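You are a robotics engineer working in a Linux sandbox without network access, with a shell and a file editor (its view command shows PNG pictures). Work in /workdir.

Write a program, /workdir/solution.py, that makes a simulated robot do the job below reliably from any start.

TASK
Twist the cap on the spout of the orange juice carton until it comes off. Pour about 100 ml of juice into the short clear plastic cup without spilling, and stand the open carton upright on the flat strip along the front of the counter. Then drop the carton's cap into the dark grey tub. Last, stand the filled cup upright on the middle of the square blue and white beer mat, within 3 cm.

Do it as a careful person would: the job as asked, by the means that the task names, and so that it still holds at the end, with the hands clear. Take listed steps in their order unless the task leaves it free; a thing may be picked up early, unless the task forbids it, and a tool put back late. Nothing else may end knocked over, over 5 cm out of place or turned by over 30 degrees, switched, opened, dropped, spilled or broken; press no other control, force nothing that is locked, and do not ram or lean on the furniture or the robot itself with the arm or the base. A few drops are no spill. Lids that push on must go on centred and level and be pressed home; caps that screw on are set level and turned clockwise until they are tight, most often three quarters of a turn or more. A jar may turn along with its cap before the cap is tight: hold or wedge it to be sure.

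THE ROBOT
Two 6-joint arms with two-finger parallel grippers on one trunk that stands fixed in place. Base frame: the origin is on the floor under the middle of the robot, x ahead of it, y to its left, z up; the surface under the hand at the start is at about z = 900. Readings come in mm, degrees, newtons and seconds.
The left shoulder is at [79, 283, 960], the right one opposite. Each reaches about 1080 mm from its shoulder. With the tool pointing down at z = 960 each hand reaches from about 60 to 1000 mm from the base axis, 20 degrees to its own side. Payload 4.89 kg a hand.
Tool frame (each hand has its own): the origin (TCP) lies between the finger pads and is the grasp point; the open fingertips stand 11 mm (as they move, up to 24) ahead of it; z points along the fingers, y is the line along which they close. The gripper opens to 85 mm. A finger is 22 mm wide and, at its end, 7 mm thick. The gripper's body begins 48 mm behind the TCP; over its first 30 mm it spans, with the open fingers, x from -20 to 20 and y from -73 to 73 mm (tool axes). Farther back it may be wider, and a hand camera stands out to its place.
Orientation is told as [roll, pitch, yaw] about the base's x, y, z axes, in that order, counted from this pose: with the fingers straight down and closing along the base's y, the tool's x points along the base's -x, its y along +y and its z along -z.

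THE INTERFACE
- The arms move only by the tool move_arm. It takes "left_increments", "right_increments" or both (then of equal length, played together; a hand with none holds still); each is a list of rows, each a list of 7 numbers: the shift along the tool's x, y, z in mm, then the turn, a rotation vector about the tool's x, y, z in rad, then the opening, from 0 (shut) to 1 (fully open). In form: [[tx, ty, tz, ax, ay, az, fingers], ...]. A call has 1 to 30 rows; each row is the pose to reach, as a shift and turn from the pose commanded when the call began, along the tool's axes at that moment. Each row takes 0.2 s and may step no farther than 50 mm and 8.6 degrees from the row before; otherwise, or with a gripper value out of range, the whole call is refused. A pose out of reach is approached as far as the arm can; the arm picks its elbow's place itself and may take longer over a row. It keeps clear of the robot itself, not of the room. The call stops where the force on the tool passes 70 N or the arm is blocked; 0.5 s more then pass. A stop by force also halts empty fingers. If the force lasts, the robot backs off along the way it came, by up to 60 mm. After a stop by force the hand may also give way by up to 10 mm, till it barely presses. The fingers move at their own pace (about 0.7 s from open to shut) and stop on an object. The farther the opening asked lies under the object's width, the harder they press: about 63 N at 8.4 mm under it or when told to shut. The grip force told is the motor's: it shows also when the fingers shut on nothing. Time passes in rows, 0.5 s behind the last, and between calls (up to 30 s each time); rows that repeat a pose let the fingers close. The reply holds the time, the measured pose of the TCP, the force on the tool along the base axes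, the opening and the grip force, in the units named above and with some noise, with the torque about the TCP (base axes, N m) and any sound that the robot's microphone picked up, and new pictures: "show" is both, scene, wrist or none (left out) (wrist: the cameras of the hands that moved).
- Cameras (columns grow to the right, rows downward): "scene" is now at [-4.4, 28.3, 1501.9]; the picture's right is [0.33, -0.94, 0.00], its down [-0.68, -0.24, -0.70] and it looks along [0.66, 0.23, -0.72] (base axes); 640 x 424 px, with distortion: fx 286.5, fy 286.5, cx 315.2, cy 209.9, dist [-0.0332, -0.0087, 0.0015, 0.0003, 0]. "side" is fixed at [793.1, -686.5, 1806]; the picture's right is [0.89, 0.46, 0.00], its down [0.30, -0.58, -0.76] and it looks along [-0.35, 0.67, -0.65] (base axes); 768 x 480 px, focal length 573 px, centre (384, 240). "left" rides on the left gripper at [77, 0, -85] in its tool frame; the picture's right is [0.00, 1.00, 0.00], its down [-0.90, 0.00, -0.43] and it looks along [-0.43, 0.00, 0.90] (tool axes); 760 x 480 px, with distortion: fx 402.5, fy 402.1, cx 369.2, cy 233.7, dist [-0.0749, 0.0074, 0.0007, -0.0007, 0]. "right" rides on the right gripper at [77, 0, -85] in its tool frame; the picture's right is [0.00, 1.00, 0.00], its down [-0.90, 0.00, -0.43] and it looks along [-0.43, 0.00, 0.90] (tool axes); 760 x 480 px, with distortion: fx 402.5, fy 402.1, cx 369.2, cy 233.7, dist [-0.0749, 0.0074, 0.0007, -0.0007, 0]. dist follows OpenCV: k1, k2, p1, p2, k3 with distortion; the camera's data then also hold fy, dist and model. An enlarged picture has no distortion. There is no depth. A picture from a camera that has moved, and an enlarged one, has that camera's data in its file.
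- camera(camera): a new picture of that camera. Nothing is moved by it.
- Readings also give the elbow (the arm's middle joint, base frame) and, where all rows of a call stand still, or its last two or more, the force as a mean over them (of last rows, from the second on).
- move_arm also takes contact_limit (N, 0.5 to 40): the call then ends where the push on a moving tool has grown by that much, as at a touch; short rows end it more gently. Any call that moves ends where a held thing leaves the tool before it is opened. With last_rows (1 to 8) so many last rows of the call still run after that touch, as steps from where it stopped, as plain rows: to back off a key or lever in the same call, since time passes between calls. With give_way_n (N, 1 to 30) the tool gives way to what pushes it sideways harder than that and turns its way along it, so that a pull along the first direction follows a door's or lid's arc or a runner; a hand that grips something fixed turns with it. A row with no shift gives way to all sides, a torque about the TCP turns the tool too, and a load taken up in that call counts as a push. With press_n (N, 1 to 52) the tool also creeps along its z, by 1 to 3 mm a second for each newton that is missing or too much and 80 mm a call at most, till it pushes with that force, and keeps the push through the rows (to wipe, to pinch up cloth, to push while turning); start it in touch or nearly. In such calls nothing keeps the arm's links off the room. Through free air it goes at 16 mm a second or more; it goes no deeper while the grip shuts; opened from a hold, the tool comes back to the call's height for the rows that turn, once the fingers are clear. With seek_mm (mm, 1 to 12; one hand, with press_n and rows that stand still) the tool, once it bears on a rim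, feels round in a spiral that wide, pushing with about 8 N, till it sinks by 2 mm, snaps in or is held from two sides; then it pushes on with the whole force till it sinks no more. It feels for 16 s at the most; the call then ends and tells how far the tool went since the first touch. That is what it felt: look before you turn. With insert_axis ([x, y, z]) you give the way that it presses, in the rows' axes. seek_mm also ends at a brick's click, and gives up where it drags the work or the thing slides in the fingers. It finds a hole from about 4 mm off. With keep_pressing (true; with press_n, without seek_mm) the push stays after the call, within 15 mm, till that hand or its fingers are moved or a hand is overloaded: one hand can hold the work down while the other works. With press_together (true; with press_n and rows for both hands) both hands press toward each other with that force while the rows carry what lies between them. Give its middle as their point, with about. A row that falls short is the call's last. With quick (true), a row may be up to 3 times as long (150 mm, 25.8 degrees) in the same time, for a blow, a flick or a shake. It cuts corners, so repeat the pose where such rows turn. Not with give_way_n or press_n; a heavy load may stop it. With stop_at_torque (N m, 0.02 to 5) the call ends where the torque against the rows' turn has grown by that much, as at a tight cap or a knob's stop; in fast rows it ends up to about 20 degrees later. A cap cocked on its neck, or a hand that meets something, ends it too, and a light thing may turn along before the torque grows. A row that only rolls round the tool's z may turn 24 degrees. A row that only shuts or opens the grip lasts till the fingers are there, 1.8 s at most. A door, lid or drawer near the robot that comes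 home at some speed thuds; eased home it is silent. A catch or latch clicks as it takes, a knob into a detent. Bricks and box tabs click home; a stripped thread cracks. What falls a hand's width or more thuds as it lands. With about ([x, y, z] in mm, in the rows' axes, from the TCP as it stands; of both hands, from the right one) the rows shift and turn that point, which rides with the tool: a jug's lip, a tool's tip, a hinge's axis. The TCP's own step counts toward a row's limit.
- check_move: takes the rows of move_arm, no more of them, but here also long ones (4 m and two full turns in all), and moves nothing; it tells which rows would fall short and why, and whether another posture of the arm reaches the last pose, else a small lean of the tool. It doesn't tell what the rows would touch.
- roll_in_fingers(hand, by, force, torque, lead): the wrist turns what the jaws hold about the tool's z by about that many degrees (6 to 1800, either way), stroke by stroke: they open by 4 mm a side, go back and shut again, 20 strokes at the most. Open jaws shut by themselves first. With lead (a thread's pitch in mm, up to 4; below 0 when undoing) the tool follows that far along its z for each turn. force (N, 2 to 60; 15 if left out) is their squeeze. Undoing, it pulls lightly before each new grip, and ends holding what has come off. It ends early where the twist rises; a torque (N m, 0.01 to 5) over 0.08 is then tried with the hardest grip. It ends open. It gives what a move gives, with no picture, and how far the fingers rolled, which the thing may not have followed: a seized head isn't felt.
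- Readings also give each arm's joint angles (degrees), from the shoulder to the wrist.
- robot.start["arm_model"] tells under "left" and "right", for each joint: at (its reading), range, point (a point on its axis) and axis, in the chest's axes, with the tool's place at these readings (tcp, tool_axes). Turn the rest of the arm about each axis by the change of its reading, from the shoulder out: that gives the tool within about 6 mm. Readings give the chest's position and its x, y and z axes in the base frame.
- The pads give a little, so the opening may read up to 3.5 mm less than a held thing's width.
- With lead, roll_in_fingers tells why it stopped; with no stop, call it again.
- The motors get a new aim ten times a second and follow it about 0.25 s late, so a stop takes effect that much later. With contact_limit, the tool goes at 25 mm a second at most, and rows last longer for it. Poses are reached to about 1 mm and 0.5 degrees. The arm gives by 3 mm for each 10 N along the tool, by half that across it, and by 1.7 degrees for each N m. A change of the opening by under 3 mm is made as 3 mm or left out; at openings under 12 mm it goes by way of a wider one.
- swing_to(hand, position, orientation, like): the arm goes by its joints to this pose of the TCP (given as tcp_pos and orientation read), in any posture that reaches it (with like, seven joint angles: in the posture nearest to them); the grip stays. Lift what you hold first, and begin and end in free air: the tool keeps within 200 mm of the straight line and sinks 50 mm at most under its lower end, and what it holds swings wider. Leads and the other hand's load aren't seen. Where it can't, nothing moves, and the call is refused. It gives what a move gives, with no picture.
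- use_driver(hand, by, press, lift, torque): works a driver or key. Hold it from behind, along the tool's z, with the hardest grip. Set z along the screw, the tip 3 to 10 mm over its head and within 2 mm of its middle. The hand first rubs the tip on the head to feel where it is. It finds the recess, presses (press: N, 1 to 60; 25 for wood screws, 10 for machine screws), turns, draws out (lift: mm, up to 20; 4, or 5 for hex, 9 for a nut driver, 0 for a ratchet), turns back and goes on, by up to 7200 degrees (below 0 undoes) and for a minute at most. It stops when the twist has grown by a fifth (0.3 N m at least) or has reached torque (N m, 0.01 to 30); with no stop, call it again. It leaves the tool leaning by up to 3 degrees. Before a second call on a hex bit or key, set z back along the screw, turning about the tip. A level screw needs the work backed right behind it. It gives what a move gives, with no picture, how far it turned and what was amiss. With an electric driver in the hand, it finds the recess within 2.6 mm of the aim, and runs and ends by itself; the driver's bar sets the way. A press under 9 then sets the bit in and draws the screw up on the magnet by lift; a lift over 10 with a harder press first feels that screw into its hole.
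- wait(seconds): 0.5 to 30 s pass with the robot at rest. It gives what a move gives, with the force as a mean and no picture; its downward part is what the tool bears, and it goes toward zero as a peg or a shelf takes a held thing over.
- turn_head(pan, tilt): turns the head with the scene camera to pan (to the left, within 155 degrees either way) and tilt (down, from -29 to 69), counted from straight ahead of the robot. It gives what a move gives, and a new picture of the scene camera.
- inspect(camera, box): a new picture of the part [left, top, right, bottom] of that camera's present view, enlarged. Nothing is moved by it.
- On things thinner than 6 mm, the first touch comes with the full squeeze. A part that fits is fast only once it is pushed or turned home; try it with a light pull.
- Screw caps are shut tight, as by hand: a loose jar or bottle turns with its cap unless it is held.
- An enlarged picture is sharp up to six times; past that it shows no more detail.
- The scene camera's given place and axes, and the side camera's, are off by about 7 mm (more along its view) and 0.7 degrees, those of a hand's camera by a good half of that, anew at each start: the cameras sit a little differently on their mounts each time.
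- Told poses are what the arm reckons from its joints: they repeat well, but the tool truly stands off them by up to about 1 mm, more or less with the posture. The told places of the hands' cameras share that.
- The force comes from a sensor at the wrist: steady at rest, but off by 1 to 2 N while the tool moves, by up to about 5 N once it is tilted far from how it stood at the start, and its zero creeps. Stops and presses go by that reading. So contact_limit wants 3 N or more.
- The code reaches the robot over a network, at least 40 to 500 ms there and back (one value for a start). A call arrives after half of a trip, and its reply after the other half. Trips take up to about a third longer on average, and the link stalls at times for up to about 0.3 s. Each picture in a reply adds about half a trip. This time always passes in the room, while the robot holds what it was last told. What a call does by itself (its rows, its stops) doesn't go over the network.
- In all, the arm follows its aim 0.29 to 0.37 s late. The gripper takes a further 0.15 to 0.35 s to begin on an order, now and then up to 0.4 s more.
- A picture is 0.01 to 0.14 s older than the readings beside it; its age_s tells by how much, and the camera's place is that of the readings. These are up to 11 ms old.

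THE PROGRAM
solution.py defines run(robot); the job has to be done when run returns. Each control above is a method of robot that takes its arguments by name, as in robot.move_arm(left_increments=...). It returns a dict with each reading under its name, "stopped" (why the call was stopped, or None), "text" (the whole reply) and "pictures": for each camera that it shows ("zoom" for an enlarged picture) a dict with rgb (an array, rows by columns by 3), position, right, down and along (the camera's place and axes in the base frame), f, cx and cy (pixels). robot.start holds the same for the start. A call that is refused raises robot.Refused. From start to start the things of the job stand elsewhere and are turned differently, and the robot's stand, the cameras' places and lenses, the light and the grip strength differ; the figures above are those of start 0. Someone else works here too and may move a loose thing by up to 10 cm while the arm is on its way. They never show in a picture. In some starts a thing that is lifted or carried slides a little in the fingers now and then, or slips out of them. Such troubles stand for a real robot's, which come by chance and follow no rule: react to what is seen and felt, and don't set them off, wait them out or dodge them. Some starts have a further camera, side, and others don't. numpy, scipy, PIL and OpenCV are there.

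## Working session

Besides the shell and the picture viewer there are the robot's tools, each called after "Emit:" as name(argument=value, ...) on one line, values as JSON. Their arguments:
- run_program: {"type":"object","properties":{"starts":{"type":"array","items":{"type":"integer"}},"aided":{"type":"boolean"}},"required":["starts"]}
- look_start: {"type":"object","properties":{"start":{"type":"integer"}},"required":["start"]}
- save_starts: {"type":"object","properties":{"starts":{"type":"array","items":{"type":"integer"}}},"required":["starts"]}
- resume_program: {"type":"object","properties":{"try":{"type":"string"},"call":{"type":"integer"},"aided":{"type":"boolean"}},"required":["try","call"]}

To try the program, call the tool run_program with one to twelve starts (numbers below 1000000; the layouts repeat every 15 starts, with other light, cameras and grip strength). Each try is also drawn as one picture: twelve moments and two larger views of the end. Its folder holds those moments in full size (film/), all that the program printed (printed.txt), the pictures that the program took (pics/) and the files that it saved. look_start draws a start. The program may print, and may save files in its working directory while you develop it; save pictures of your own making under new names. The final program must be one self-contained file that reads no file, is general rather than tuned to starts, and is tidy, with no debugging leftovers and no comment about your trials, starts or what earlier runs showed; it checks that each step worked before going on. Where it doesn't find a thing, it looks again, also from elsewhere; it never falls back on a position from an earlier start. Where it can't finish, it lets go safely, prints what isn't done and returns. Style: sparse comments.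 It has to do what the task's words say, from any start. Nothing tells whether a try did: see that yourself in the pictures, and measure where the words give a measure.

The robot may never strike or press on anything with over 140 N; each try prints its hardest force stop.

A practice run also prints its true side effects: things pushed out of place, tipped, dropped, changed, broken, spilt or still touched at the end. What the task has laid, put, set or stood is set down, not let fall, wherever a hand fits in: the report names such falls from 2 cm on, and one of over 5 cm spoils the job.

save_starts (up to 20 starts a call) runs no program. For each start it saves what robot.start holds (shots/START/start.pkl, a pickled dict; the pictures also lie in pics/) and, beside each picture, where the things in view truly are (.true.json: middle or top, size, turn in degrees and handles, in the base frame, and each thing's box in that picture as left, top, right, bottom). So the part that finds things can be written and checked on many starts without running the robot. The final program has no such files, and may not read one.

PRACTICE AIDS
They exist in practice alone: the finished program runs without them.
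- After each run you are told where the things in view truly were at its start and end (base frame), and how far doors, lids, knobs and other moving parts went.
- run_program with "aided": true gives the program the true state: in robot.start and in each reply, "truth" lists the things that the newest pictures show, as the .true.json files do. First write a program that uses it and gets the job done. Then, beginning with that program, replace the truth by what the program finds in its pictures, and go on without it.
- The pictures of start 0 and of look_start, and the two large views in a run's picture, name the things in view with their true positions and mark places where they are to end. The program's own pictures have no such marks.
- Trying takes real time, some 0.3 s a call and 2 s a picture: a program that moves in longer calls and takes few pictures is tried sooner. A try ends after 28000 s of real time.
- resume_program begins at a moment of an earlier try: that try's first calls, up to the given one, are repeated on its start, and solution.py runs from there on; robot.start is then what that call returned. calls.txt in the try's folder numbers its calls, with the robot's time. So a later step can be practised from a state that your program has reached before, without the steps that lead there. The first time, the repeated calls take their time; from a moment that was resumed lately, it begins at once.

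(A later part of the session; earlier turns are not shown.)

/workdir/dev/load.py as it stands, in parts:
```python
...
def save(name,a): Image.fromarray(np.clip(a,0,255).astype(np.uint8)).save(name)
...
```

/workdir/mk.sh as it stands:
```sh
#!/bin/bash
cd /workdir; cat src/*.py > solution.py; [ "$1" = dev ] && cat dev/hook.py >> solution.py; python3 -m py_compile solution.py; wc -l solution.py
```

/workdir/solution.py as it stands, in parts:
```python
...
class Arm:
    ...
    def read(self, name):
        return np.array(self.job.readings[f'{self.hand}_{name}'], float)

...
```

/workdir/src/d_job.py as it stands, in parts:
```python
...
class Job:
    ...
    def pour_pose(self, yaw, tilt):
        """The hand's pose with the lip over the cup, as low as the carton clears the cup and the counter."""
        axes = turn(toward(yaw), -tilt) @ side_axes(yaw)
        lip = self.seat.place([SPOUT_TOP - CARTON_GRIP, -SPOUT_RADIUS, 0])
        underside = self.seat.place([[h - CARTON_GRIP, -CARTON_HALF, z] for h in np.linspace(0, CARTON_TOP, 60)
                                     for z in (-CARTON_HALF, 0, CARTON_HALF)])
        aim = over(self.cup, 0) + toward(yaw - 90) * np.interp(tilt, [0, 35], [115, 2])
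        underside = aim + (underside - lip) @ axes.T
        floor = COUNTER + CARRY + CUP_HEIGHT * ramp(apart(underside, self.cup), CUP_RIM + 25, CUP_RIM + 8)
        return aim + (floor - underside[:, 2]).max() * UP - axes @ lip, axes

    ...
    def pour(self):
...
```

```bash
cd /workdir; python3 dev/envelope.py 034; for d in runs/034_start*; do echo -n "${d: -3} "; awk '{c=substr($4,1,1); if($4=="camera")c="C"; if($4=="check_move")c="k"; if($4=="roll_in_fingers")c="|R|"; printf "%s",c}' $d/calls.txt | sed -E 's/(mi){6,}/[pour]/g'; echo; done; ls runs/034_start137/pics | grep png | sed 's/.png//' | tr '\n' ' '
```

```text
136 tkmskmsCkmmmmmCCmmmmmmmCmmCCiiiiiiikmmmmCmmmmmmmmmkmsikmmmm|R|mmkmmkmmCimmmmmim[pour]mwimCmmmmmmmmmmmkmCkmkmkmmmmkmkmCsikmmmmCCmmmmmCmmmkmi
137 tkmskmsCkmmmmmCCmmmmmmCmmCCiiiiikmmmmCmmmmmmmmkmsikmmmm|R|mmkmmkmmCimmmmmmmmmCkmskmmmmmmmmkmsCkmmmmmCimmmmmmmimmmmmmmmCmmCimmmCmmmmmmim[pour]mwimCmmmmmmmmmmmkmCkmkmkmmmmkmkmCsikmmmmCCmmmmmCmmmkmi
138 tkmskmsCtikmmmmmCCmmmmmmCmmCCiiiiiiiikmmmmCmmmmmmmmmmkmsikmmmm|R|mmkmmkmmCimmmim[pour]mwii[pour]mwimCmmmmmmmmmmmkmCkmkmkmmmmkmkmCsikmmmmCCmmmmmCmmmkmi
139 tkmkmtissCtikmmmmmCCmmmmmCmmCCiiiiiiikmmmmCmmmmmmmmmkmsikmmmm|R|mmkmmkmmmCimmmmim[pour]mwimCmmmmmmmmmmmmkmCkmkmkmmmmkmkmCsikmmmmCCmmmmmCmmmkmi
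140 tkmskmsCskmmmmmmmmkmsCkmmmmmCCmmmmmmmCmmCCiiiiiiikmmmmCmmmmmmmmkmsikmmmm|R|mmkmmkmmCimmmmmmim[pour]mwii[pour]mwimCmmmmmmmmmmkmCkmkmkmmmmkmkmCsikmmmmCCmmmmmCmmmkmi
141 tkmskmsCkmmmmmCCmmmmmCmmCCiiiiiiikmmmmCmmmmmmmmmkmsikmmmm|R|mmkmmkmmCimmmmmim[pour]mwimCmmmmmmmmmmkmCkmkmkmmmmkmkmCsikmmmmCCmmmmmCmmmkmi
143 tkmskmsCkmmmmmCCmmmmmmCmmCCiiiiiiiikmmmmCmmmmmmmmmkmsikmmmm|R|mmkmmkmmmCimmmmim[pour]mwii[pour]mwimCmmmmmmmmmmmkmCkmkmkmmmmkmkmCikmmmmCCmmmCmmmkmi
145 tkmskmsCkmmmmmCCmmmmmmCmmCCiiiiiiikmmmmCmmmmmmmmkmsikmmmm|R|mmkmmkmmCimmmmmmmim[pour]mwii[pour]mwimCmmmmmmmmmmmmmmkmCkmkmkmmmmkmkmCikmmmmCCmmmmCmmmkmi
146 tkmskmsCkmmmmmCCmmmmmmCmmCCiiiiiiikmmmmCmmmmmmmmmkmsikmmmm|R|mmkmmkmmmCimmmmmim[pour]mwimCmmmmmmmmmkmCkmkmkmmmmkmkmCikmmmmCCmmmmmCmmmkmi
148 tkmskmsCkmmmmmCCmmmmmmmmCmmCCiiiiiiikmmmmCmmmmmmmmmkmsikmmmm|R|mmkmmkmmmCimmmCmmmmmim[pour]mwimCmmmmmmmmmmmkmCkmkmkmmmmkmkmCsikmmmmCCmmmCmmmkmi
150 tkmskmsCkmmmmmCCmmmmmCmmCCiiiiiiikmmmmCmmmmmmmmkmsikmmmm|R|mmkmmkmmCimmmmmim[pour]mwimCmmmmmmmmmmmmmmkmCkmkmkmmmmkmkmCsikmmmmCCmmmmmmCmmmkmi
163 tkmskmsCkmmmmmCCmmmmmmmmCmmCCiiiiiiikmmmmCmmmmmmmmmkmsikmmmm|R|mmkmmkmmmCimmmmmmim[pour]mwimCmmmmmmmmmmkmCkmkmkmmmmkmkmCsikmmmmCCmmmCmmmkmi
000_left 000_right 000_scene 000_side 001_scene 010_scene 012_right 014_scene 019_right 020_scene 021_right 022_right 024_right 025_right 026_right 029_right 033_right 034_scene 035_zoom 036_zoom 037_zoom 038_zoom 039_zoom 041_left 043_left 047_left 050_left 051_left 053_left 054_left 059_left 064_zoom 068_left 083_right 084_zoom 085_right 086_right 088_right 089_right 090_right 092_right 096_scene 101_right 114_scene 116_right 117_scene 121_right 122_zoom 123_right 125_right 126_right 127_right 128_right 130_right 131_right 132_zoom 133_right 134_right 136_right 137_right 138_right 140_right 141_right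 143_right 146_right 147_zoom 148_right 150_right 152_right 153_right 154_right 155_right 157_right 158_right 159_right 161_zoom 162_right 163_right 164_zoom 165_right 166_zoom 167_right 168_zoom 169_right 170_zoom 171_right 172_zoom 173_right 174_zoom 175_right 176_zoom 177_right 178_zoom 179_right 181_zoom 182_right 183_zoom 184_right 185_zoom 186_right 187_zoom 188_right 189_zoom 190_right 191_zoom 192_right 193_zoom 194_right 195_zoom 196_right 197_zoom 198_right 199_zoom 200_right 201_zoom 202_right 203_zoom 204_right 205_zoom 207_right 208_zoom 209_right 211_zoom 212_right 213_scene 214_right 215_right 216_right 217_right 219_right 220_right 221_right 225_right 229_scene 231_left 233_left 235_left 240_left 243_scene 245_zoom 247_left 248_left 251_scene 252_left 254_left 255_left 256_left 257_left 258_scene 261_left 264_zoom 
```

View /tmp/env.png

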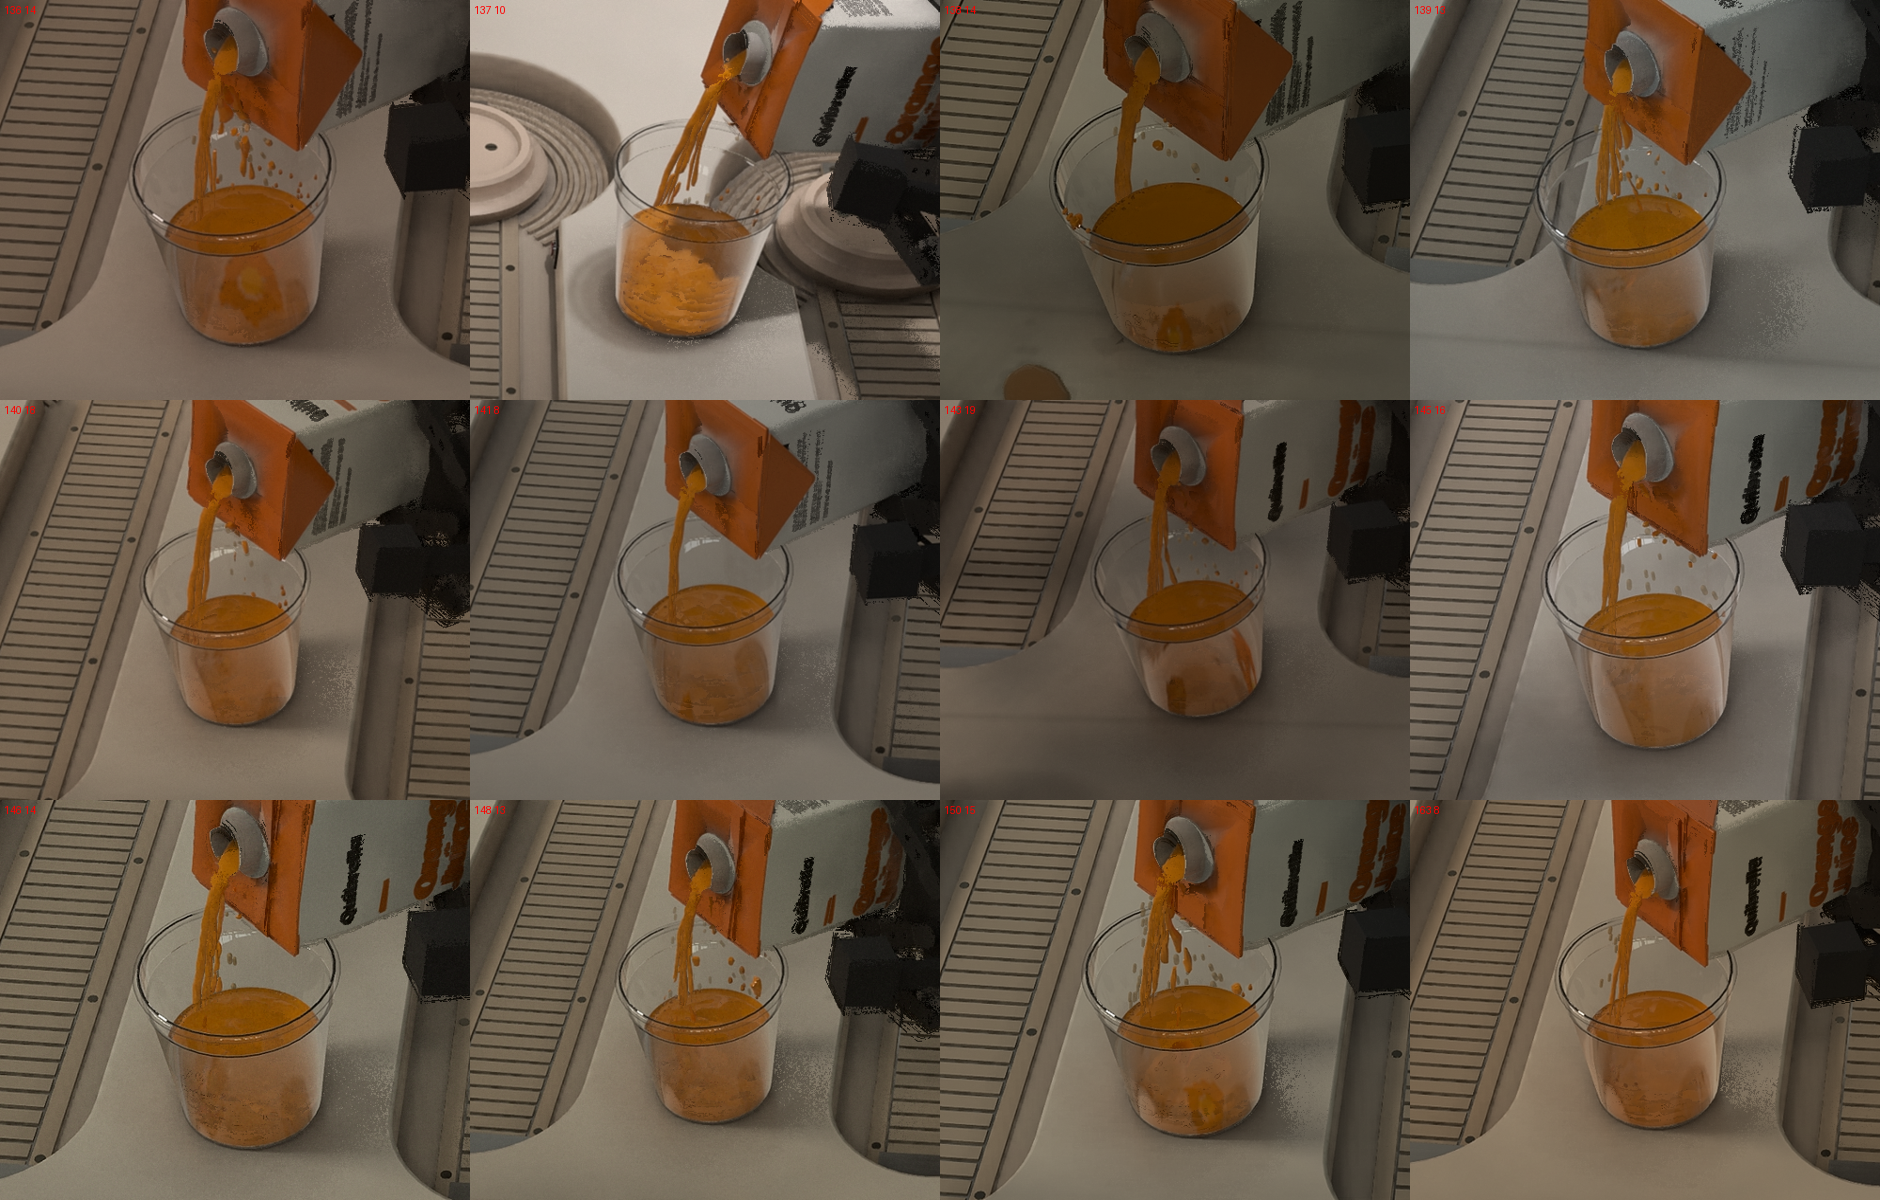

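View /workdir/runs/034_start137/film.png

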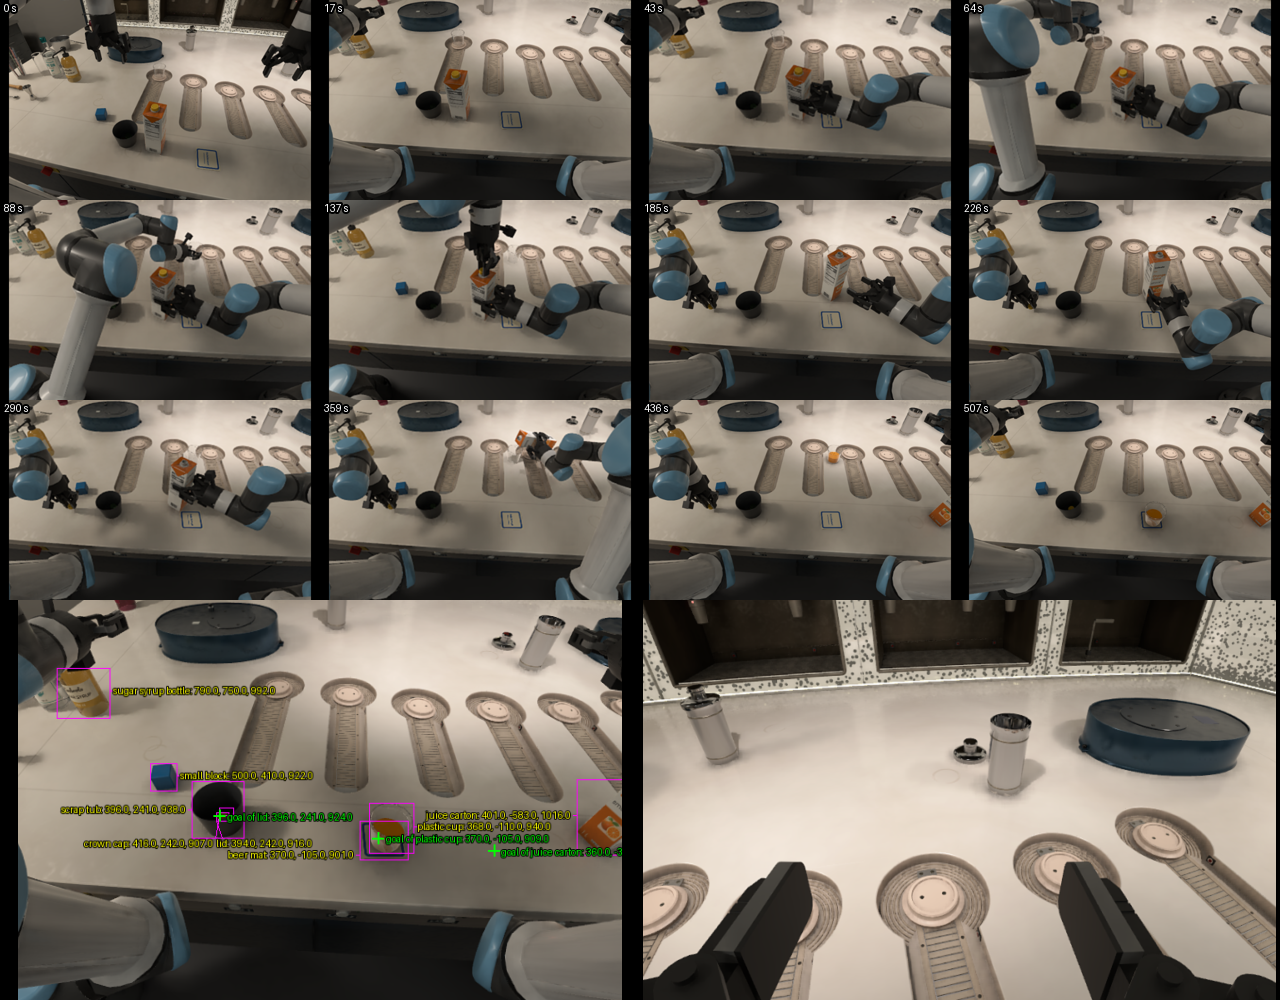

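```bash
cd /workdir; python3 - <<'E'
import glob
from PIL import Image, ImageDraw
fs=[f for f in sorted(glob.glob('/workdir/runs/034_start138/pics/*_zoom.png'))]
fs=fs[-20:-2]
m=Image.new('RGB',(6*310,3*290))
for i,f in enumerate(fs):
    im=Image.open(f).convert('RGB'); w,h=im.size; im=im.crop((int(.1*w),0,int(.8*w),h)).resize((310,290)).point(lambda v:min(255,int(v*1.6)))
    ImageDraw.Draw(im).text((4,4),f.split('/')[-1],fill=(255,0,0)); m.paste(im,((i%6)*310,(i//6)*290))
m.save('/tmp/pour.png')
names='084_zoom 122_zoom 132_zoom 147_zoom 161_zoom 085_right 089_right 090_right 096_scene 121_right 131_right 141_right'.split()
m=Image.new('RGB',(4*440,3*290))
for i,n in enumerate(names):
    im=Image.open(f'/workdir/runs/034_start137/pics/{n}.png').convert('RGB').resize((440,290))
    ImageDraw.Draw(im).text((4,4),n,fill=(255,0,0)); m.paste(im,((i%4)*440,(i//4)*290))
m.save('/tmp/m.png')
E
```

```text
(no output)
```

View /tmp/pour.png

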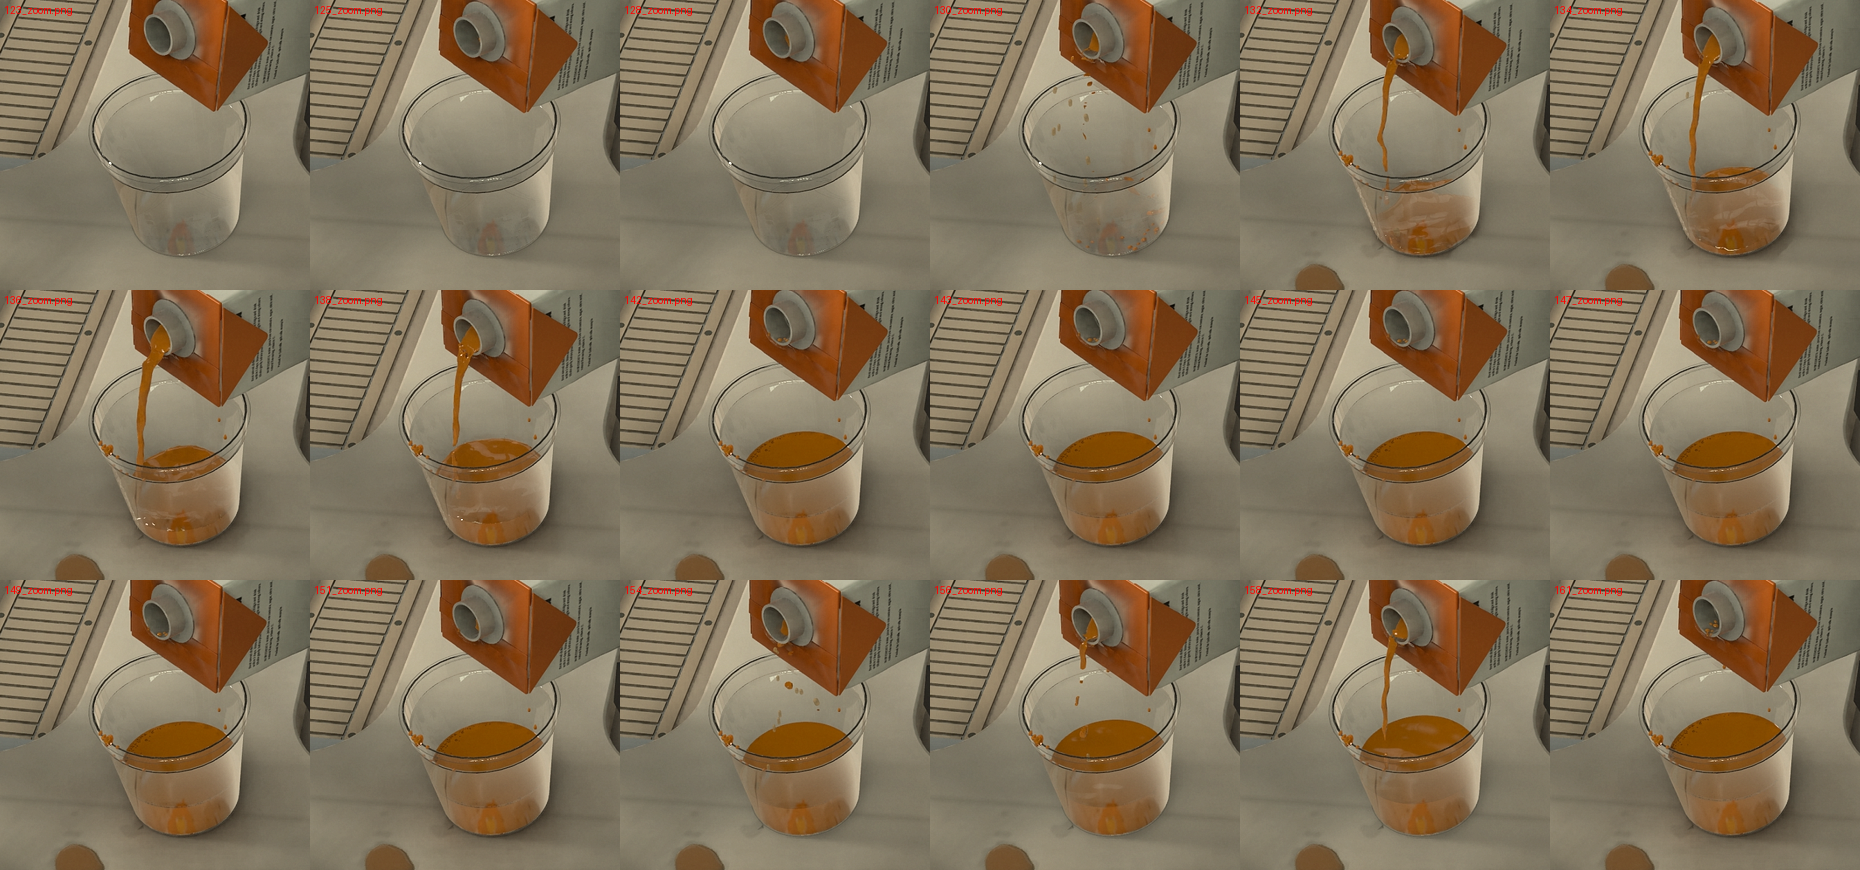

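View /tmp/m.png

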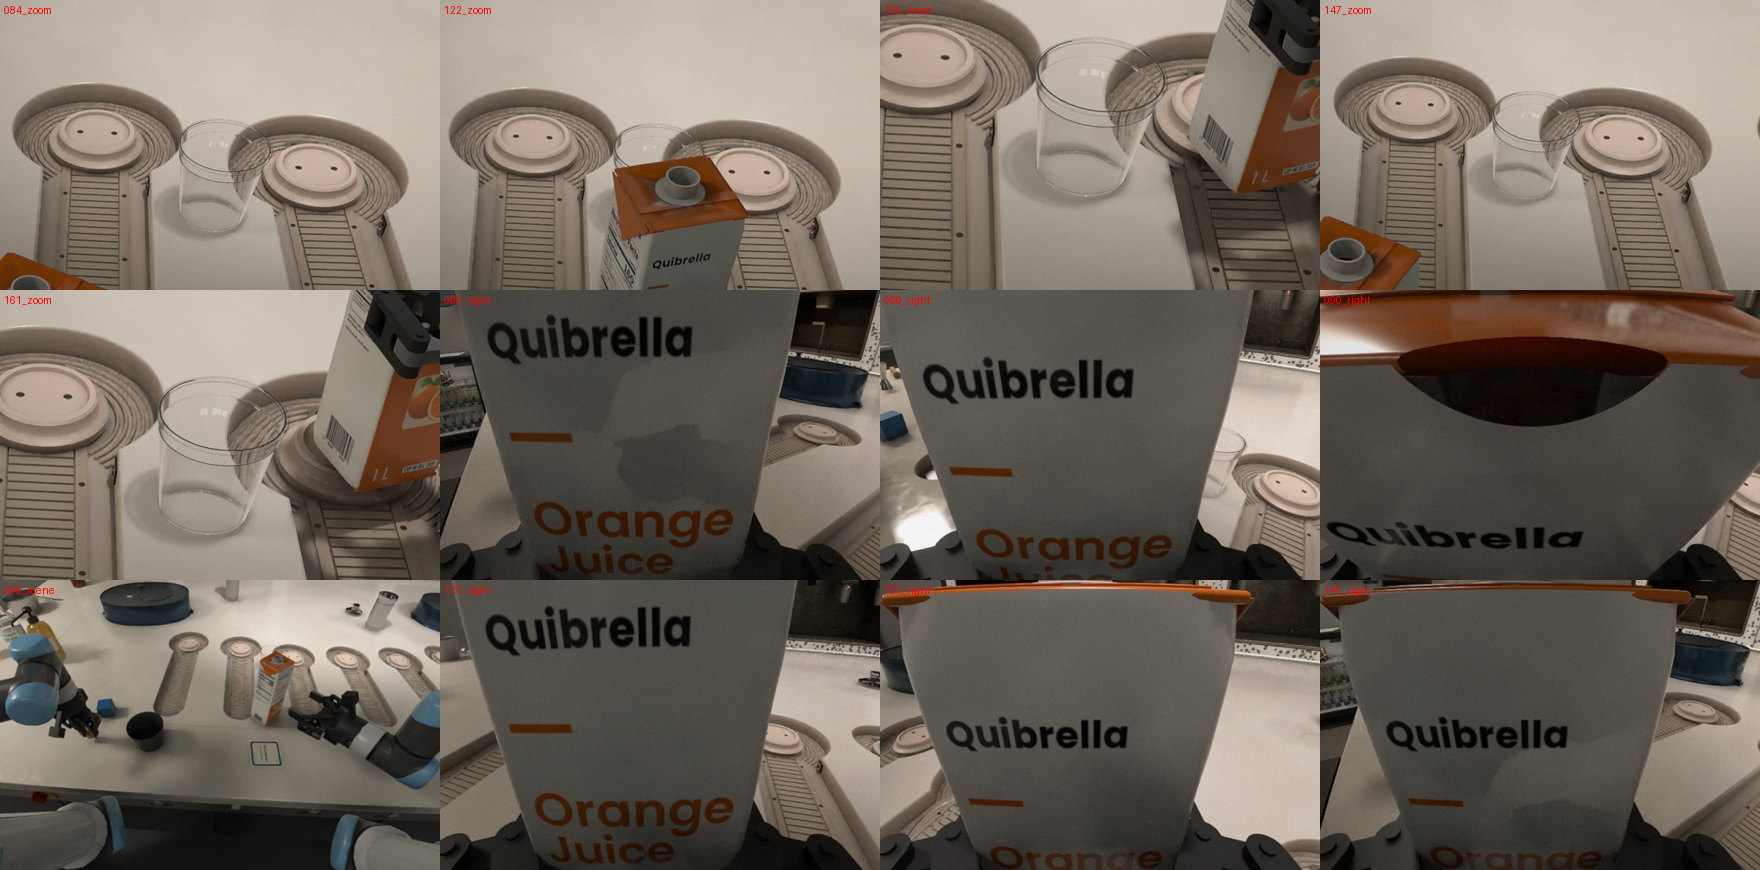

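```bash
cd /workdir; grep -n "moved" src/*.py; sed -i 's/np.interp(tilt, \[0, 35\], \[115, 2\])/np.interp(tilt, [0, 35], [115, 6])/' src/d_job.py; sed -i -E "s/Trouble\('the ([a-z ]+) has been moved'\)/Trouble('the \1 is not where it was expected')/" src/*.py; ./mk.sh; diff dev/solution_033.py solution.py; python3 -c "import ast;ast.parse(open('/workdir/solution.py').read())"; awk 'length>120' solution.py | wc -l
```

```text
src/d_job.py:302:                raise Trouble('the carton has been moved')
src/d_job.py:313:        """How far the spout has moved in the hand since the carton was gripped."""
src/d_job.py:642:            raise Trouble('the cup has been moved')
src/d_job.py:796:            raise Trouble('the tub has been moved')
1630 solution.py
1061c1061
<                 raise Trouble('the carton has been moved')
---
>                 raise Trouble('the carton is not where it was expected')
1377c1377
<         aim = over(self.cup, 0) + toward(yaw - 90) * np.interp(tilt, [0, 35], [115, 10])
---
>         aim = over(self.cup, 0) + toward(yaw - 90) * np.interp(tilt, [0, 35], [115, 6])
1401c1401
<             raise Trouble('the cup has been moved')
---
>             raise Trouble('the cup is not where it was expected')
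1555c1555
<             raise Trouble('the tub has been moved')
---
>             raise Trouble('the tub is not where it was expected')
0
```

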